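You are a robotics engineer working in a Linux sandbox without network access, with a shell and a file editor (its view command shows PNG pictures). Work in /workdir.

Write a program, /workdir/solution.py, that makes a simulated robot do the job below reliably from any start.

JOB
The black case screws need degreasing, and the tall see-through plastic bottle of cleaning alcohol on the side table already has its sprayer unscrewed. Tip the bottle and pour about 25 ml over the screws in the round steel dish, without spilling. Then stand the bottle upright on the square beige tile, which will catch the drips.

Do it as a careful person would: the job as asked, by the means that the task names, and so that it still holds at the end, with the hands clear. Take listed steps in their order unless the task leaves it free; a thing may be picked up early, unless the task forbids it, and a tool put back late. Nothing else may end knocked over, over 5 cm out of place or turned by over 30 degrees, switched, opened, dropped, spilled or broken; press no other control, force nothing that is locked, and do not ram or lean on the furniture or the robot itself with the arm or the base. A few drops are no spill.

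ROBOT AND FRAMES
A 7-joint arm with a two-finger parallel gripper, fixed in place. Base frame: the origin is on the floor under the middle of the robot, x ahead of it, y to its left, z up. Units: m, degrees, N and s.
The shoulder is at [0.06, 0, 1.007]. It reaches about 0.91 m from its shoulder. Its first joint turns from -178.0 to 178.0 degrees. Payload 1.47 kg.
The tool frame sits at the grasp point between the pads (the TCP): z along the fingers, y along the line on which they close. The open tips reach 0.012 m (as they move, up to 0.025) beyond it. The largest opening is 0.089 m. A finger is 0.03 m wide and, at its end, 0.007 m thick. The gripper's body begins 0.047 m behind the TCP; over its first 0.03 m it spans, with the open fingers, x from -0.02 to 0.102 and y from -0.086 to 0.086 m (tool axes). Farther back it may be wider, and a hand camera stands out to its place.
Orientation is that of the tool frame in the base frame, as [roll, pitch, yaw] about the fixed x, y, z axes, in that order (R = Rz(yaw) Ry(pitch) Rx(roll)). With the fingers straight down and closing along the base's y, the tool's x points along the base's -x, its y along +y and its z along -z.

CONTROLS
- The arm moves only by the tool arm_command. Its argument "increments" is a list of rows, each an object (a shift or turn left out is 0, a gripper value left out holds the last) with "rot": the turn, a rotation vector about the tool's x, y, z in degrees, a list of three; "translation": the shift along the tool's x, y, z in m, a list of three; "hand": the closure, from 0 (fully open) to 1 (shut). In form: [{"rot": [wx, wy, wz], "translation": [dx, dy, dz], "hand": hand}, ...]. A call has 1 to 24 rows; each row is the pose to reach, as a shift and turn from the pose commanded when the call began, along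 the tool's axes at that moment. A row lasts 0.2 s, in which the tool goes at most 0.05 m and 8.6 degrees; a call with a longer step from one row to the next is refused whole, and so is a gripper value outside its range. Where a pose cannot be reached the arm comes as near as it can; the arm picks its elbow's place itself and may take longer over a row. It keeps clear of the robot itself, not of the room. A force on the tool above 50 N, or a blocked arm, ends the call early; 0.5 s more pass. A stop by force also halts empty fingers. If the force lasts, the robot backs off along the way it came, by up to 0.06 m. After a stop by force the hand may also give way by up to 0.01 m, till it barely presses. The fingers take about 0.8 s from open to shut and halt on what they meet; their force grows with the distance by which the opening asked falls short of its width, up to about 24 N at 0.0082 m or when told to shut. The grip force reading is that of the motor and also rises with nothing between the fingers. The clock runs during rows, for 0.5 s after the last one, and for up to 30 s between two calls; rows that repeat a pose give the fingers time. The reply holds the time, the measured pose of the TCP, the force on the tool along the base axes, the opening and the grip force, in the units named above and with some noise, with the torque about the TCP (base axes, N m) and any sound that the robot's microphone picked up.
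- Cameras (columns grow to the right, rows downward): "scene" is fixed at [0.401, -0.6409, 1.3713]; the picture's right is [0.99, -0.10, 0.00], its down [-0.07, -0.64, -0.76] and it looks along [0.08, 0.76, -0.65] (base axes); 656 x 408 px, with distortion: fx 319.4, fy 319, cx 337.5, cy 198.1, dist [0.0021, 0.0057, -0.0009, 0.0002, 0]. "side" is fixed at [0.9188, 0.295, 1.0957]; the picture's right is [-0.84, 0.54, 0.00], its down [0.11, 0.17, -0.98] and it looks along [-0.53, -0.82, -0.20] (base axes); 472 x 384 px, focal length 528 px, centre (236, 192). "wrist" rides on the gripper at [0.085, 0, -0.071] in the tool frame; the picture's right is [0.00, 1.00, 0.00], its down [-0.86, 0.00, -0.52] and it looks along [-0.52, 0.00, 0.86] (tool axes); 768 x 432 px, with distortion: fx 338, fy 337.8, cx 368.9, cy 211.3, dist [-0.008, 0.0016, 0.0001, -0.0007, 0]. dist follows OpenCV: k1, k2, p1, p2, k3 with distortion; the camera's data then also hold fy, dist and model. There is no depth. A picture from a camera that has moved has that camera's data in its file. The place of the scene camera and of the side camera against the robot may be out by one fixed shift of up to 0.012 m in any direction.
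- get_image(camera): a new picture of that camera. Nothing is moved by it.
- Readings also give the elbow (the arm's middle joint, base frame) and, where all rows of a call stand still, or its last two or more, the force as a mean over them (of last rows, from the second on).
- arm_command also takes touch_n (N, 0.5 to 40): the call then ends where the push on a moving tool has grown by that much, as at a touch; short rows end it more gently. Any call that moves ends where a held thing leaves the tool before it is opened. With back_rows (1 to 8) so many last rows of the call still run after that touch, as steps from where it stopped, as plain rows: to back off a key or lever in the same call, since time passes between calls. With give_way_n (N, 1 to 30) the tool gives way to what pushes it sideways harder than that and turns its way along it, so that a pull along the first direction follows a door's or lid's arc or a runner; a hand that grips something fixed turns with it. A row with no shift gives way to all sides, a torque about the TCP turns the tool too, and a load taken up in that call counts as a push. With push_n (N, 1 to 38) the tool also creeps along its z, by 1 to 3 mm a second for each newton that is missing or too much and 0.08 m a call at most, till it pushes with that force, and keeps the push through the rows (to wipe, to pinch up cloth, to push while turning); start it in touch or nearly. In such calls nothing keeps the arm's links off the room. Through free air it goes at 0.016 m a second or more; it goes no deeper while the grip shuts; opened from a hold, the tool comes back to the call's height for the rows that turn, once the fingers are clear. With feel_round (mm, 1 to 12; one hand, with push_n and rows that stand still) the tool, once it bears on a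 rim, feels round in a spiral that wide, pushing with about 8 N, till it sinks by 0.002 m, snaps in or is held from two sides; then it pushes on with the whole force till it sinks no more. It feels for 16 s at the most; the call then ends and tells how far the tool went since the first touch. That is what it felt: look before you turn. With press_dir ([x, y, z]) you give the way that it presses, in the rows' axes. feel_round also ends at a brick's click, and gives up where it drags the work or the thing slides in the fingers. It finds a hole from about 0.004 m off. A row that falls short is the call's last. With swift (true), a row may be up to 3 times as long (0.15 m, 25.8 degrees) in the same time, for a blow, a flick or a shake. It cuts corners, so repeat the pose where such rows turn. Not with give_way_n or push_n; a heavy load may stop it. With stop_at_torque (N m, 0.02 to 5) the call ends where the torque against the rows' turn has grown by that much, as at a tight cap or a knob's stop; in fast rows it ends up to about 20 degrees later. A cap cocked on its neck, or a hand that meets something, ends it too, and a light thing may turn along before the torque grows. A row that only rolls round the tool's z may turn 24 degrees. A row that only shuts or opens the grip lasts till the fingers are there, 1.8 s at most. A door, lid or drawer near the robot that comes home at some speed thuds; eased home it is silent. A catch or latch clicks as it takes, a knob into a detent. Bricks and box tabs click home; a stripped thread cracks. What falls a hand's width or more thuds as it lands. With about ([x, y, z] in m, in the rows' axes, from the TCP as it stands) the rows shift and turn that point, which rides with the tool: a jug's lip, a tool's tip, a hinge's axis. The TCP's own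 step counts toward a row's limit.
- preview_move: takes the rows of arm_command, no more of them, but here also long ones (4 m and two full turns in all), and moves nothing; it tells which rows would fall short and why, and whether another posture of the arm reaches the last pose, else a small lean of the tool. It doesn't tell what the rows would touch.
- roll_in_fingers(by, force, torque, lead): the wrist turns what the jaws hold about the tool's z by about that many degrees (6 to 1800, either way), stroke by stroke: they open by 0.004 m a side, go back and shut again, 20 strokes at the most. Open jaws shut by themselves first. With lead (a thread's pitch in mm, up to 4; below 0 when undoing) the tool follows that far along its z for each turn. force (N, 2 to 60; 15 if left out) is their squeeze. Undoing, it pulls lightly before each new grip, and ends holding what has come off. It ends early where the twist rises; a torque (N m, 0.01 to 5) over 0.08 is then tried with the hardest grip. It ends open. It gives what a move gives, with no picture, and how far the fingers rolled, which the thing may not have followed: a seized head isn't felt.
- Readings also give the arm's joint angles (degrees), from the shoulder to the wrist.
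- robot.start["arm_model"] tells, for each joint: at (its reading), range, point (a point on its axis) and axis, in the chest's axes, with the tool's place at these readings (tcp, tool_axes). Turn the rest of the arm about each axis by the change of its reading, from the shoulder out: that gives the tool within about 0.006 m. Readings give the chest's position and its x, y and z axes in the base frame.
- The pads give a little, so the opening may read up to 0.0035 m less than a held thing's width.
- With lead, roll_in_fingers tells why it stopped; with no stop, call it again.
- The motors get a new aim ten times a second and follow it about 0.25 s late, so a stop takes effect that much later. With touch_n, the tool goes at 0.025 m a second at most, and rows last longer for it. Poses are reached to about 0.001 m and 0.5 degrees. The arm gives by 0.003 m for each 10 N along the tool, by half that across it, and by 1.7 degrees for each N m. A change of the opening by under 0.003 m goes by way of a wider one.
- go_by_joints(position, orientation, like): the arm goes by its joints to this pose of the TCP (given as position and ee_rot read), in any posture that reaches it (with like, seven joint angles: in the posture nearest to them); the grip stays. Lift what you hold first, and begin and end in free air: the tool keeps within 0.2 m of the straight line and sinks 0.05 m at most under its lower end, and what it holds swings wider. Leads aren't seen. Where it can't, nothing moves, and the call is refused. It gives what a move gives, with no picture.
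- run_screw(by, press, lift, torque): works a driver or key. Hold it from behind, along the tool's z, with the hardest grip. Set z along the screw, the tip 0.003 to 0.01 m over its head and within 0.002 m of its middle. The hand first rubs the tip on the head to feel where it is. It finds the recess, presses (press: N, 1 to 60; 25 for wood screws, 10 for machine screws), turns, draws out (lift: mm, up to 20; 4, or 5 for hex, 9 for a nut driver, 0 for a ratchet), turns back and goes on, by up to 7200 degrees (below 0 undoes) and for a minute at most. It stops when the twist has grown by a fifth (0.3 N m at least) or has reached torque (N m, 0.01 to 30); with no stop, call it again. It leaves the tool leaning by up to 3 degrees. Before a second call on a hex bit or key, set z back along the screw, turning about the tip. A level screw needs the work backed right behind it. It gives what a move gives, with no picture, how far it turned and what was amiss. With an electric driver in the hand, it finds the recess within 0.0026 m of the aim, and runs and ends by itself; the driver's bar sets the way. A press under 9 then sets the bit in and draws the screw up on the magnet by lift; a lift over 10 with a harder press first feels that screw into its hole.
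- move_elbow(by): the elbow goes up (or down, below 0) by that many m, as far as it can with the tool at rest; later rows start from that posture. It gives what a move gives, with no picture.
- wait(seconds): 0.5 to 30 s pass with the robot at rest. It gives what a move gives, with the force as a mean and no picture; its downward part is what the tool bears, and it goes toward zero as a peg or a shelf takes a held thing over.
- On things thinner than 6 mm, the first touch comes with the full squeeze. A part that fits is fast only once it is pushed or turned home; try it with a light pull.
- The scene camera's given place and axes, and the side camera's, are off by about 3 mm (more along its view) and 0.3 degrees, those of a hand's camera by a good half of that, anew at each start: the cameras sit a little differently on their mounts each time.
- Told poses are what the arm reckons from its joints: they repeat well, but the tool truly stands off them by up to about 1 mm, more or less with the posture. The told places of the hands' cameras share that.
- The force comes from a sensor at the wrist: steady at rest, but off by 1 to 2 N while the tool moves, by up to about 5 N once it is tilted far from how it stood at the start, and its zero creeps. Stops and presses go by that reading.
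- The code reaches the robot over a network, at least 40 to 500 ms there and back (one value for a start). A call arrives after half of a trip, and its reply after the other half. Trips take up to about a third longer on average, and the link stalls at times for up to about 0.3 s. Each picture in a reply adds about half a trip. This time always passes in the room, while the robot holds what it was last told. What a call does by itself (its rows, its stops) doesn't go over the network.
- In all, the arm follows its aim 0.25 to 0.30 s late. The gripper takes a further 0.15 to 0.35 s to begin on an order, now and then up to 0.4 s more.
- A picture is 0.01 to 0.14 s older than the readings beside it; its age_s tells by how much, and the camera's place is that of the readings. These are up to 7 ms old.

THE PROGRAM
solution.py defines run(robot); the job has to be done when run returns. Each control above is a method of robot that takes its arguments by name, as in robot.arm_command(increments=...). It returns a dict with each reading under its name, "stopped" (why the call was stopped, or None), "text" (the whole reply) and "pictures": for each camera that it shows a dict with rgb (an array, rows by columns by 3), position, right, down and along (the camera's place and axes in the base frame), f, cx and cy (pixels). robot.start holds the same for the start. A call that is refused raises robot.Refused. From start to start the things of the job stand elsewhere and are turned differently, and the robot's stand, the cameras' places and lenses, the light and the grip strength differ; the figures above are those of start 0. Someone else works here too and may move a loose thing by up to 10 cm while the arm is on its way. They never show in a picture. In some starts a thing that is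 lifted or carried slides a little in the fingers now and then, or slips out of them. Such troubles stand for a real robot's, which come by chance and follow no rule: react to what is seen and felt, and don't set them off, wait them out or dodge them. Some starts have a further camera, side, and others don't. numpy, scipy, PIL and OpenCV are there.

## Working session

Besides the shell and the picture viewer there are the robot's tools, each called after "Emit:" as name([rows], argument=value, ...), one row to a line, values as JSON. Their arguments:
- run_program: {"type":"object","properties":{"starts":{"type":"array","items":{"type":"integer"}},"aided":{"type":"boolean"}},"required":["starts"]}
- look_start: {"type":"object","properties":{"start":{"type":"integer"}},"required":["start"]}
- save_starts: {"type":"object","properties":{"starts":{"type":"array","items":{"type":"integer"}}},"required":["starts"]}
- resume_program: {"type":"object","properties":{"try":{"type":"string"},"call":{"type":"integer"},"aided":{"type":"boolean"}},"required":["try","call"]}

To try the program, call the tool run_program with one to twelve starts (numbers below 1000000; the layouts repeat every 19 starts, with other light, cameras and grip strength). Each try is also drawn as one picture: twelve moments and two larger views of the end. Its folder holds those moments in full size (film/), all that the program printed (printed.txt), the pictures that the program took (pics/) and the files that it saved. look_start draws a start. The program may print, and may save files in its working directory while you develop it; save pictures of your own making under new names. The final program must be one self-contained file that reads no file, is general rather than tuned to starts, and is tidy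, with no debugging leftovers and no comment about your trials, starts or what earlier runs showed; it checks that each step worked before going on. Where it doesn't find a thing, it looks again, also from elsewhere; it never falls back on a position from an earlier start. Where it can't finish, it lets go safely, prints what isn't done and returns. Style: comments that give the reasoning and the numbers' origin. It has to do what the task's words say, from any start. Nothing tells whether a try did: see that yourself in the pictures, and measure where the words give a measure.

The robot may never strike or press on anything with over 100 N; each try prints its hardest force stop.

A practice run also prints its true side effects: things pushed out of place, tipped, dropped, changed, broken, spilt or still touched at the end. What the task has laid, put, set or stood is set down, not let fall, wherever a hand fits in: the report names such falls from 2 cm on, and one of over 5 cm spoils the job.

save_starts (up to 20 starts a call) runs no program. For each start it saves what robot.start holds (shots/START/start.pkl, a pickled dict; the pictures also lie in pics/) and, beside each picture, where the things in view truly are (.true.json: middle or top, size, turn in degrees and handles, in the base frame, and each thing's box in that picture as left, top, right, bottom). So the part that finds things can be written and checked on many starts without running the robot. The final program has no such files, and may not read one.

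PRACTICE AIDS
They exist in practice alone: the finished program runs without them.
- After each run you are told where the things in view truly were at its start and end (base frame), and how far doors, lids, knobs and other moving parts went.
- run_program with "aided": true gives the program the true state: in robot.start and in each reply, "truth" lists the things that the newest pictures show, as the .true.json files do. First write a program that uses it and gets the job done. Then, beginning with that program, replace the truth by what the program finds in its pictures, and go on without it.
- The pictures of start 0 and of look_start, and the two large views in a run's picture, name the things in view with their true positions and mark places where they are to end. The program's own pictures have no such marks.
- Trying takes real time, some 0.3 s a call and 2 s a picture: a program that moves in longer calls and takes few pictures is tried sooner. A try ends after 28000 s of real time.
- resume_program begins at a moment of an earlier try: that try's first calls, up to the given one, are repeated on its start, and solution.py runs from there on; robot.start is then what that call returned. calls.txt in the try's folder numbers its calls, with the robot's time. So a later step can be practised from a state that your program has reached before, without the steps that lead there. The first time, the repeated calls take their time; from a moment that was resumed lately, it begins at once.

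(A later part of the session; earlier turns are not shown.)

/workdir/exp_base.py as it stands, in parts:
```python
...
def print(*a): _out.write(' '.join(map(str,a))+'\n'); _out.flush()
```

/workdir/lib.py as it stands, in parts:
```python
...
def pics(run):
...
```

Emit:
run_program(starts=[14,15,16,17,18,19,20,21,22,23], aided=true)

```text
start 14: the program ran to its end; ended at 86 s after 48 calls; force stops 0; side effects: none; picture: runs/008_start14/film.png
truly, at the start (base frame, m): spray bottle middle [0.608, -0.495, 0.865], turned 135.0 degrees; screw dish middle [0.523, -0.414, 0.793], turned -109.0 degrees; ceramic tile middle [0.615, -0.304, 0.784], turned 135.0 degrees; back cover screw middle [0.509, -0.409, 0.79], turned -109.0 degrees; back cover screw middle [0.527, -0.4, 0.79], turned -109.0 degrees; back cover screw middle [0.518, -0.427, 0.79], turned -109.0 degrees; back cover screw middle [0.536, -0.418, 0.79], turned -109.0 degrees; black plug middle [0.445, -0.517, 0.801], turned -45.0 degrees; black mains lead middle [0.361, -0.487, 0.787]; travel adaptor middle [0.48, -0.552, 0.807], turned -45.0 degrees; appliance connector middle [0.364, -0.555, 0.785], turned 135.0 degrees; wire reel middle [0.518, -0.609, 0.806], turned 145.0 degrees; television plug middle [0.644, -0.633, 0.838], turned 131.0 degrees; power strip switch middle [0.689, -0.594, 0.826], turned to -12.0 degrees (shut -12.0, open 12.0)
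truly, at the end (base frame, m): spray bottle middle [0.617, -0.305, 0.873], turned 149.0 degrees; screw dish middle [0.523, -0.414, 0.793], turned -109.0 degrees; ceramic tile middle [0.615, -0.304, 0.784], turned 135.0 degrees; back cover screw middle [0.527, -0.4, 0.79], turned -109.0 degrees; black plug middle [0.445, -0.517, 0.801], turned -45.0 degrees; black mains lead middle [0.361, -0.487, 0.787]; travel adaptor middle [0.48, -0.552, 0.807], turned -45.0 degrees; appliance connector middle [0.364, -0.555, 0.785], turned 135.0 degrees; wire reel middle [0.518, -0.609, 0.806], turned 145.0 degrees; power strip switch middle [0.689, -0.594, 0.826], turned to -12.0 degrees (shut -12.0, open 12.0); television plug middle [0.644, -0.633, 0.838], turned 131.0 degrees
truly, parts that move: power strip switch turns from -12 (shut) to 12 (open) degrees: -12 at the start, -12 to -12 on the way, -12 at the end; pliers handle turns from 0 (shut) to 14 (open) degrees: -0 at the start, -0 to -0 on the way, -0 at the end
Poured 30.0 ml of the 25 ml asked for; the bottle stands on the tile.

start 15: the program ran to its end; ended at 101 s after 59 calls; force stops 0; side effects: spilled 29 ml or g; something was spilt; picture: runs/008_start15/film.png
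truly, at the start (base frame, m): spray bottle middle [0.537, -0.424, 0.865], turned 135.0 degrees; screw dish middle [0.368, -0.322, 0.793], turned 55.0 degrees; ceramic tile middle [0.544, -0.233, 0.784], turned 135.0 degrees; back cover screw middle [0.356, -0.314, 0.79], turned 55.0 degrees; back cover screw middle [0.376, -0.311, 0.79], turned 55.0 degrees; back cover screw middle [0.36, -0.334, 0.79], turned 55.0 degrees; back cover screw middle [0.379, -0.33, 0.79], turned 55.0 degrees; black plug middle [0.374, -0.446, 0.801], turned -45.0 degrees; black mains lead middle [0.29, -0.416, 0.787]; travel adaptor middle [0.409, -0.481, 0.807], turned -45.0 degrees; appliance connector middle [0.293, -0.484, 0.785], turned 135.0 degrees; wire reel middle [0.448, -0.538, 0.806], turned 145.0 degrees; television plug middle [0.573, -0.563, 0.838], turned 131.0 degrees; power strip switch middle [0.618, -0.523, 0.826], turned to -12.0 degrees (shut -12.0, open 12.0)
truly, at the end (base frame, m): spray bottle middle [0.547, -0.232, 0.873], turned 151.0 degrees; screw dish middle [0.368, -0.322, 0.793], turned 55.0 degrees; ceramic tile middle [0.544, -0.233, 0.784], turned 135.0 degrees; black plug middle [0.374, -0.446, 0.801], turned -45.0 degrees; black mains lead middle [0.29, -0.416, 0.787]; travel adaptor middle [0.409, -0.481, 0.807], turned -45.0 degrees; appliance connector middle [0.293, -0.484, 0.785], turned 135.0 degrees; wire reel middle [0.448, -0.538, 0.806], turned 145.0 degrees
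truly, parts that move: power strip switch turns from -12 (shut) to 12 (open) degrees: -12 at the start, -12 to -12 on the way, -12 at the end; pliers handle turns from 0 (shut) to 14 (open) degrees: -0 at the start, -0 to -0 on the way, -0 at the end
Poured 28.7 ml of the 25 ml asked for; the bottle stands on the tile.

start 16: the program ran to its end; ended at 101 s after 46 calls; force stops 0; side effects: none; picture: runs/008_start16/film.png
truly, at the start (base frame, m): spray bottle middle [0.537, -0.495, 0.865], turned 135.0 degrees; screw dish middle [0.436, -0.361, 0.793], turned -111.0 degrees; ceramic tile middle [0.544, -0.304, 0.784], turned 135.0 degrees; black mains lead middle [0.29, -0.487, 0.787]
truly, at the end (base frame, m): spray bottle middle [0.543, -0.304, 0.873], turned 147.0 degrees; screw dish middle [0.436, -0.361, 0.793], turned -111.0 degrees; ceramic tile middle [0.544, -0.304, 0.784], turned 135.0 degrees; back cover screw middle [0.449, -0.366, 0.79], turned -111.0 degrees; black plug middle [0.374, -0.517, 0.801], turned -45.0 degrees; black mains lead middle [0.29, -0.487, 0.787]; travel adaptor middle [0.409, -0.552, 0.807], turned -45.0 degrees; appliance connector middle [0.293, -0.555, 0.785], turned 135.0 degrees; wire reel middle [0.448, -0.609, 0.806], turned 145.0 degrees; power strip switch middle [0.618, -0.594, 0.826], turned to -12.0 degrees (shut -12.0, open 12.0); television plug middle [0.573, -0.633, 0.838], turned 131.0 degrees
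truly, parts that move: power strip switch turns from -12 (shut) to 12 (open) degrees: -12 at the start, -12 to -12 on the way, -12 at the end; pliers handle turns from 0 (shut) to 14 (open) degrees: -0 at the start, -0 to -0 on the way, -0 at the end
Poured 23.6 ml of the 25 ml asked for; the bottle stands on the tile.

start 17: the program ran to its end; ended at 119 s after 65 calls; force stops 0; side effects: none; picture: runs/008_start17/film.png
truly, at the start (base frame, m): spray bottle middle [0.643, -0.53, 0.865], turned 135.0 degrees; screw dish middle [0.513, -0.402, 0.793], turned 175.0 degrees; ceramic tile middle [0.651, -0.339, 0.784], turned 135.0 degrees; back cover screw middle [0.515, -0.388, 0.79], turned 175.0 degrees; back cover screw middle [0.499, -0.4, 0.79], turned 175.0 degrees; back cover screw middle [0.527, -0.403, 0.79], turned 175.0 degrees; back cover screw middle [0.512, -0.416, 0.79], turned 175.0 degrees
truly, at the end (base frame, m): spray bottle middle [0.655, -0.341, 0.873], turned 150.0 degrees; screw dish middle [0.513, -0.402, 0.793], turned 175.0 degrees; ceramic tile middle [0.651, -0.339, 0.784], turned 135.0 degrees; black plug middle [0.48, -0.552, 0.801], turned -45.0 degrees; black mains lead middle [0.396, -0.522, 0.787]; travel adaptor middle [0.515, -0.587, 0.807], turned -45.0 degrees; appliance connector middle [0.399, -0.59, 0.785], turned 135.0 degrees; wire reel middle [0.554, -0.644, 0.806], turned 145.0 degrees; power strip switch middle [0.724, -0.63, 0.826], turned to -12.0 degrees (shut -12.0, open 12.0); television plug middle [0.679, -0.669, 0.838], turned 131.0 degrees
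truly, parts that move: power strip switch turns from -12 (shut) to 12 (open) degrees: -12 at the start, -12 to -12 on the way, -12 at the end; pliers handle turns from 0 (shut) to 14 (open) degrees: -0 at the start, -0 to -0 on the way, -0 at the end
Poured 26.5 ml of the 25 ml asked for; the bottle stands on the tile.

start 18: the program ran to its end; ended at 105 s after 59 calls; force stops 0; side effects: spilled 30 ml or g; something was spilt; picture: runs/008_start18/film.png
truly, at the start (base frame, m): spray bottle middle [0.537, -0.495, 0.865], turned 135.0 degrees; screw dish middle [0.392, -0.429, 0.793], turned 45.0 degrees; ceramic tile middle [0.544, -0.304, 0.784], turned 135.0 degrees; black mains lead middle [0.29, -0.487, 0.787]
truly, at the end (base frame, m): spray bottle middle [0.546, -0.303, 0.873], turned 148.0 degrees; screw dish middle [0.392, -0.429, 0.793], turned 45.0 degrees; ceramic tile middle [0.544, -0.304, 0.784], turned 135.0 degrees; back cover screw middle [0.402, -0.419, 0.79], turned 45.0 degrees; back cover screw middle [0.382, -0.419, 0.79], turned 45.0 degrees; back cover screw middle [0.402, -0.438, 0.79], turned 45.0 degrees; back cover screw middle [0.382, -0.438, 0.79], turned 45.0 degrees; black plug middle [0.374, -0.517, 0.801], turned -45.0 degrees; black mains lead middle [0.29, -0.487, 0.787]; travel adaptor middle [0.409, -0.552, 0.807], turned -45.0 degrees; appliance connector middle [0.293, -0.555, 0.785], turned 135.0 degrees; wire reel middle [0.448, -0.609, 0.806], turned 145.0 degrees
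truly, parts that move: power strip switch turns from -12 (shut) to 12 (open) degrees: -12 at the start, -12 to -12 on the way, -12 at the end; pliers handle turns from 0 (shut) to 14 (open) degrees: -0 at the start, -0 to -0 on the way, -0 at the end
Poured 28.2 ml of the 25 ml asked for; the bottle stands on the tile.

start 19: the program ran to its end; ended at 87 s after 49 calls; force stops 0; side effects: none; picture: runs/008_start19/film.png
truly, at the start (base frame, m): spray bottle middle [0.643, -0.46, 0.865], turned 135.0 degrees; screw dish middle [0.553, -0.397, 0.793], turned 111.0 degrees; ceramic tile middle [0.651, -0.269, 0.784], turned 135.0 degrees; back cover screw middle [0.548, -0.384, 0.79], turned 112.0 degrees; black mains lead middle [0.396, -0.451, 0.787]; back cover screw middle [0.54, -0.403, 0.79], turned 111.0 degrees; back cover screw middle [0.566, -0.392, 0.79], turned 112.0 degrees; black plug middle [0.48, -0.481, 0.801], turned -45.0 degrees; back cover screw middle [0.558, -0.41, 0.79], turned 112.0 degrees; travel adaptor middle [0.515, -0.516, 0.807], turned -45.0 degrees; appliance connector middle [0.399, -0.52, 0.785], turned 135.0 degrees
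truly, at the end (base frame, m): spray bottle middle [0.656, -0.27, 0.873], turned 150.0 degrees; screw dish middle [0.553, -0.397, 0.793], turned 111.0 degrees; ceramic tile middle [0.651, -0.269, 0.784], turned 135.0 degrees; back cover screw middle [0.54, -0.403, 0.79], turned 111.0 degrees; black plug middle [0.48, -0.481, 0.801], turned -45.0 degrees; black mains lead middle [0.396, -0.451, 0.787]; travel adaptor middle [0.515, -0.516, 0.807], turned -45.0 degrees; appliance connector middle [0.399, -0.52, 0.785], turned 135.0 degrees; wire reel middle [0.554, -0.574, 0.806], turned 145.0 degrees; power strip switch middle [0.724, -0.559, 0.826], turned to -12.0 degrees (shut -12.0, open 12.0); television plug middle [0.679, -0.598, 0.838], turned 131.0 degrees
truly, parts that move: power strip switch turns from -12 (shut) to 12 (open) degrees: -12 at the start, -12 to -12 on the way, -12 at the end; pliers handle turns from 0 (shut) to 14 (open) degrees: -0 at the start, -0 to -0 on the way, -0 at the end
Poured 27.9 ml of the 25 ml asked for; the bottle stands on the tile.

start 20: the program ran to its end; ended at 83 s after 47 calls; force stops 0; side effects: none; picture: runs/008_start20/film.png
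truly, at the start (base frame, m): spray bottle middle [0.643, -0.46, 0.865], turned 135.0 degrees; screw dish middle [0.513, -0.341, 0.793], turned -143.0 degrees; ceramic tile middle [0.651, -0.269, 0.784], turned 135.0 degrees
truly, at the end (base frame, m): spray bottle middle [0.653, -0.269, 0.873], turned 148.0 degrees; screw dish middle [0.513, -0.341, 0.793], turned -143.0 degrees; ceramic tile middle [0.651, -0.269, 0.784], turned 135.0 degrees; black plug middle [0.48, -0.481, 0.801], turned -45.0 degrees; black mains lead middle [0.396, -0.451, 0.787]; travel adaptor middle [0.515, -0.516, 0.807], turned -45.0 degrees; appliance connector middle [0.399, -0.52, 0.785], turned 135.0 degrees; wire reel middle [0.554, -0.574, 0.806], turned 145.0 degrees; power strip switch middle [0.724, -0.559, 0.826], turned to -12.0 degrees (shut -12.0, open 12.0); television plug middle [0.679, -0.598, 0.838], turned 131.0 degrees
truly, parts that move: power strip switch turns from -12 (shut) to 12 (open) degrees: -12 at the start, -12 to -12 on the way, -12 at the end; pliers handle turns from 0 (shut) to 14 (open) degrees: -0 at the start, -0 to -0 on the way, -0 at the end
Poured 25.3 ml of the 25 ml asked for; the bottle stands on the tile.

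start 21: the program ran to its end; ended at 88 s after 47 calls; force stops 0; side effects: none; picture: runs/008_start21/film.png
truly, at the start (base frame, m): spray bottle middle [0.573, -0.46, 0.865], turned 135.0 degrees; screw dish middle [0.467, -0.38, 0.793], turned 19.0 degrees; ceramic tile middle [0.58, -0.269, 0.784], turned 135.0 degrees; back cover screw middle [0.462, -0.367, 0.79], turned 19.0 degrees; back cover screw middle [0.48, -0.376, 0.79], turned 19.0 degrees; back cover screw middle [0.453, -0.385, 0.79], turned 19.0 degrees
truly, at the end (base frame, m): spray bottle middle [0.583, -0.271, 0.873], turned 150.0 degrees; screw dish middle [0.467, -0.38, 0.793], turned 19.0 degrees; ceramic tile middle [0.58, -0.269, 0.784], turned 135.0 degrees; back cover screw middle [0.453, -0.385, 0.79], turned 19.0 degrees; black plug middle [0.409, -0.481, 0.801], turned -45.0 degrees; black mains lead middle [0.326, -0.451, 0.787]; travel adaptor middle [0.444, -0.516, 0.807], turned -45.0 degrees; appliance connector middle [0.329, -0.52, 0.785], turned 135.0 degrees; wire reel middle [0.483, -0.574, 0.806], turned 145.0 degrees; power strip switch middle [0.653, -0.559, 0.826], turned to -12.0 degrees (shut -12.0, open 12.0); television plug middle [0.608, -0.598, 0.838], turned 131.0 degrees
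truly, parts that move: power strip switch turns from -12 (shut) to 12 (open) degrees: -12 at the start, -12 to -12 on the way, -12 at the end; pliers handle turns from 0 (shut) to 14 (open) degrees: -0 at the start, -0 to -0 on the way, -0 at the end
Poured 26.8 ml of the 25 ml asked for; the bottle stands on the tile.

start 22: the program ran to its end; ended at 91 s after 48 calls; force stops 0; side effects: none; picture: runs/008_start22/film.png
truly, at the start (base frame, m): spray bottle middle [0.537, -0.495, 0.865], turned 135.0 degrees; screw dish middle [0.435, -0.366, 0.793], turned 126.0 degrees; ceramic tile middle [0.544, -0.304, 0.784], turned 135.0 degrees; sprayer collar middle [0.408, 0.247, 0.793], turned 155.0 degrees; spray head middle [0.434, 0.35, 0.797], slid to -0.0 (shut 0.0, open 0.005)
truly, at the end (base frame, m): spray bottle middle [0.546, -0.305, 0.873], turned 147.0 degrees; screw dish middle [0.435, -0.366, 0.793], turned 126.0 degrees; ceramic tile middle [0.544, -0.304, 0.784], turned 135.0 degrees; black plug middle [0.374, -0.517, 0.801], turned -45.0 degrees; black mains lead middle [0.29, -0.487, 0.787]; travel adaptor middle [0.409, -0.552, 0.807], turned -45.0 degrees; appliance connector middle [0.293, -0.555, 0.785], turned 135.0 degrees; wire reel middle [0.448, -0.609, 0.806], turned 145.0 degrees; power strip switch middle [0.618, -0.594, 0.826], turned to -12.0 degrees (shut -12.0, open 12.0); television plug middle [0.573, -0.633, 0.838], turned 131.0 degrees
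truly, parts that move: spray head slides from 0 (shut) to 5 (open) mm: -0 at the start, -0 to -0 on the way, -0 at the end; power strip switch turns from -12 (shut) to 12 (open) degrees: -12 at the start, -12 to -12 on the way, -12 at the end; pliers handle turns from 0 (shut) to 14 (open) degrees: -0 at the start, -0 to -0 on the way, -0 at the end
Poured 29.7 ml of the 25 ml asked for; the bottle stands on the tile.

start 23: the program ran to its end; ended at 195 s after 93 calls; force stops 0; side effects: none; picture: runs/008_start23/film.png
truly, at the start (base frame, m): spray bottle middle [0.13, -0.88, 0.865], turned 90.0 degrees; screw dish middle [0.091, -0.691, 0.793], turned 68.0 degrees; ceramic tile middle [0.27, -0.75, 0.784], turned 90.0 degrees; back cover screw middle [0.097, -0.678, 0.79], turned 68.0 degrees; back cover screw middle [0.078, -0.686, 0.79], turned 68.0 degrees; back cover screw middle [0.104, -0.696, 0.79], turned 68.0 degrees; back cover screw middle [0.086, -0.704, 0.79], turned 68.0 degrees; black mains lead middle [-0.038, -0.699, 0.787]
truly, at the end (base frame, m): spray bottle middle [0.274, -0.751, 0.873], turned 106.0 degrees; screw dish middle [0.091, -0.691, 0.793], turned 68.0 degrees; ceramic tile middle [0.27, -0.75, 0.784], turned 90.0 degrees; back cover screw middle [0.086, -0.704, 0.79], turned 68.0 degrees; black plug middle [-0.001, -0.78, 0.801], turned -90.0 degrees; black mains lead middle [-0.038, -0.699, 0.787]; travel adaptor middle [-0.001, -0.829, 0.807], turned -90.0 degrees; appliance connector middle [-0.085, -0.75, 0.785], turned 90.0 degrees; wire reel middle [-0.014, -0.897, 0.806], turned 100.0 degrees; power strip switch middle [0.117, -1.007, 0.826], turned to -12.0 degrees (shut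 -12.0, open 12.0); television plug middle [0.058, -1.003, 0.838], turned 86.0 degrees
truly, parts that move: spray head slides from 0 (shut) to 5 (open) mm: -0 at the start, -0 to -0 on the way, -0 at the end; torch button slides from 0 (shut) to 2 (open) mm: -0 at the start, -0 to -0 on the way, -0 at the end; power strip switch turns from -12 (shut) to 12 (open) degrees: -12 at the start, -12 to -12 on the way, -12 at the end; pliers handle turns from 0 (shut) to 14 (open) degrees: -0 at the start, -0 to -0 on the way, -0 at the end
Poured 29.3 ml of the 25 ml asked for; the bottle stands on the tile.
```

```bash
cd /workdir && python3 brief.py 008
```

```text
008_start14 d.57 d.79 t.86 b.56 b.64 b.61 L139.3 b.52 h(87,0,14.6°,0.60) GRIP h(87,1,14.6°,0.65) L138.3 d.56 T93.97 L108.3 t.87 b.7 L112.0 t.8 | j3 9 36 j4 159 j5 0 62 j6 -74
008_start15 d.37 t.86 d.58 t.88 b.6 b.65 b.7 L137.5 b.57 h(89,3,15.3°,0.60) GRIP h(89,3,15.3°,0.68) L137.3 d- d.28 d.58 d- d.62 d.42 T94.17 L108.6 t.93 b.78 L109.1 t.78 | j3 -47 23 j4 175 j5 -2 118 j6 -87
008_start16 d.52 d.78 t.77 b.52 b.56 b.61 L137.4 b.41 h(84,4,15.2°,0.47) GRIP h(84,4,15.0°,0.53) L137.9 d.46 T93.76 L114.3 t.78 b.68 L114.2 t.69 | j3 1 28 j4 170 j5 -2 55 j6 -82
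008_start17 d.59 d.79 t.84 b.55 b.58 b.61 L139.6 b.59 h(86,1,15.0°,0.57) GRIP h(87,2,14.9°,0.61) L138.3 d.57 T93.19 L116.6 d.58 T94.11 L111.8 t.88 h(80,0,19.2°,0.68) b.69 L113.4 t.94 | j3 12 40 j4 149 j5 2 62 j6 -60
008_start18 d.39 t.87 d.59 t.89 b.61 b.62 b.65 L137.5 b.69 h(81,3,14.9°,0.53) GRIP h(81,3,14.5°,0.60) L137.8 d- d.27 d.56 d- d.61 d.48 T94.32 L109.5 t.91 b.73 L107.4 t.88 | j3 -60 3 j4 171 j5 -1 140 j6 -83
008_start19 d.59 d.79 t.9 b.58 b.67 b.7 L138.8 b.48 h(91,1,15.1°,0.58) GRIP h(91,2,15.2°,0.64) L138.0 d.49 T93.98 L110.2 t.83 b.73 L111.6 t.89 | j3 10 37 j4 156 j5 0 63 j6 -71
008_start20 d.59 d.73 t.73 b.5 b.58 b.6 L140.1 b.57 h(85,3,15.1°,0.45) GRIP h(85,4,15.1°,0.59) L137.0 d.59 T94.07 L111.7 t.77 b.63 L113.7 t.52 | j3 6 32 j4 156 j5 1 58 j6 -71
008_start21 d.57 d.76 t.8 b.5 b.59 b.56 L139.3 b.56 h(89,4,16.5°,0.40) GRIP h(88,4,15.3°,0.50) L137.3 d.52 T93.92 L110.5 t.77 b.67 L110.8 t.87 | j3 4 31 j4 168 j5 -1 57 j6 -80
008_start22 d.64 d.81 t.86 b.55 b.64 b.68 L140.3 b.67 h(85,2,15.1°,0.58) GRIP h(84,3,15.0°,0.69) L137.6 d.64 T94.10 L107.9 t.87 b.7 L110.5 t- | j3 2 30 j4 171 j5 -2 55 j6 -82
008_start23 d.38 t.47 d.36 t- d.58 d.65 t.74 b.43 b.52 b.54 b.6 L139.8 b.56 h(81,1,15.0°,0.53) GRIP h(81,2,14.8°,0.61) L138.2 h(61,2,14.4°,0.54) b.57 b.59 L139.0 b.64 h(85,2,15.3°,0.51) GRIP h(85,2,15.2°,0.60) L137.5 h(81,2,19.5°,0.49) d.52 T93.79 h(76,1,21.2°,0.57) T92.89 L117.3 d.55 T93.99 L108.3 h(71,-0,23.9°,0.61) t.85 h(69,-1,24.6°,0.65) b.66 L105.2 t.88 | j3 44 86 j4 119 j5 -170 -110 j6 3
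```

```bash
cd /workdir && grep -v "PIC" runs/008_start15/notes.txt | sed -E 's/ F \[[^]]*\]//; s/^([0-9]+) [a-z_>]*>([a-z_]+>[a-z_]+)/\1 \2/' | cut -c1-130 | sed -n '3,7p;24,50p'; python3 - <<'EOF'
from lib import *
P=[x for x in pics('008_start15') if 'pour_once' in x[0] or 'find_things' in x[0]]
print([x[0].split('>')[-2:] for x in P])
ims=[cv2.resize(P[i][1]['rgb'],(512,288)) for i in (0,1,2,3,4,5,6,7,8)]
cv2.imwrite('/tmp/m.png',np.vstack([np.hstack(ims[i:i+3]) for i in(0,3,6)])[...,::-1])
EOF
```

```text
   ## dish (array([0.9815, 0.204 , 0.7798]), 0.37) 0.7s
   ## tile (array([ 0.5427, -0.2345,  0.7801,  0.7868]), 0.86) 0.6s
4 find_things 0 t 9.6 [0.4548, -0.1435, 1.0998] w 0.0888 [-26 -45   7 161  -1   7   7] 
5 find_things>survey 1 t 10.5 [0.4551, -0.143, 1.0997] w 0.0888 [-27 -45   8 161  -1   7   8] 
   ## dish (array([ 0.4411, -0.601 ,  0.7535]), 0.58) 0.3s
19 pour_once>tip 24 t 36.2 [0.5324, -0.5664, 0.8947] w 0.0653 [-31  48  -9  79 101 -21  -3] 
   ## held (array([ 85.5,   0.5, -20.4,  15.2]), array([87.9,  2.7]), 0.58) 0.5s
   ## dish (None, 0.0) 0.3s
21 aim_at_dish>search_for_dish 5 t 39.0 [0.5102, -0.586, 0.995] w 0.0653 [-51  44  18  64 116 -35 -39] 
   ## dish (array([ 0.4949, -0.67  ,  0.7923]), 0.28) 0.4s
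23 aim_at_dish>search_for_dish 3 t 41.0 [0.4403, -0.5798, 0.9947] w 0.0653 [-50  29   7  89 111 -23 -26] 
   ## dish (array([ 0.4548, -0.5309,  0.7748]), 0.58) 0.3s
25 aim_at_dish>search_for_dish 6 t 43.3 [0.533, -0.5661, 0.8939] w 0.0653 [-30  48 -10  79 101 -20  -2] 
26 pour_once>aim_at_dish 6 t 45.4 [0.5446, -0.4896, 0.8944] w 0.0653 [  4  50 -47  96 118  -3   3] 
   ## held (array([ 85.8,   0.2, -20.5,  15.3]), array([88.1,  3. ]), 0.58) 0.5s
   ## dish (None, 0.0) 0.3s
28 aim_at_dish>search_for_dish 5 t 48.0 [0.523, -0.5104, 0.9944] w 0.0653 [-36  30   2  87 113 -26 -24] 
   ## dish (array([ 0.4421, -0.5414,  0.7749]), 0.62) 0.3s
30 aim_at_dish>search_for_dish 5 t 50.3 [0.5452, -0.4891, 0.8944] w 0.0653 [-23  38 -11 105  64 -23  38] 
31 pour_once>aim_at_dish 2 t 51.4 [0.5334, -0.5021, 0.8941] w 0.0653 [-23  38 -12 104  66 -23  37] 
   ## held (array([ 86.2,   0.4, -20.4,  15.3]), array([88.5,  3.1]), 0.57) 0.5s
   ## dish (array([ 0.4413, -0.5438,  0.7889]), 0.42) 0.2s
33 pour_once>aim_at_dish 1 t 53.2 [0.5323, -0.5055, 0.8942] w 0.0653 [-23  38 -12 104  65 -23  38] 
34 pour_once>tip 12 t 56.3 [0.5331, -0.5048, 0.872] w 0.0653 [-54  39  17 113  28 -35  69] 
   ## held (array([ 85.7,   0.4, -20.6,  15.4]), array([88.1,  2.8]), 0.62) 0.5s
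   ## tilt 87.53
   ## tilt 87.53
36 pour_once>tip 8 t 59.2 [0.532, -0.5052, 0.8643] w 0.0653 [-60  42  22 114  21 -38  76] 
   ## tilt 92.92
37 pour_once>tip 1 t 60.1 [0.5314, -0.5055, 0.8647] w 0.0653 [-61  42  23 114  21 -38  76] 
   ## tilt 93.40
38 pour_once>tip 1 t 61.0 [0.5311, -0.505, 0.865] w 0.0653 [-62  42  23 115  20 -38  77] 
[['find_things', 'view'], ['survey', 'view'], ['steady_at', 'watch_grip'], ['search_for_dish', 'view'], ['search_for_dish', 'view'], ['steady_at', 'watch_grip'], ['search_for_dish', 'view'], ['steady_at', 'watch_grip'], ['steady_at', 'watch_grip'], ['pour_once', 'watch_grip']]
```

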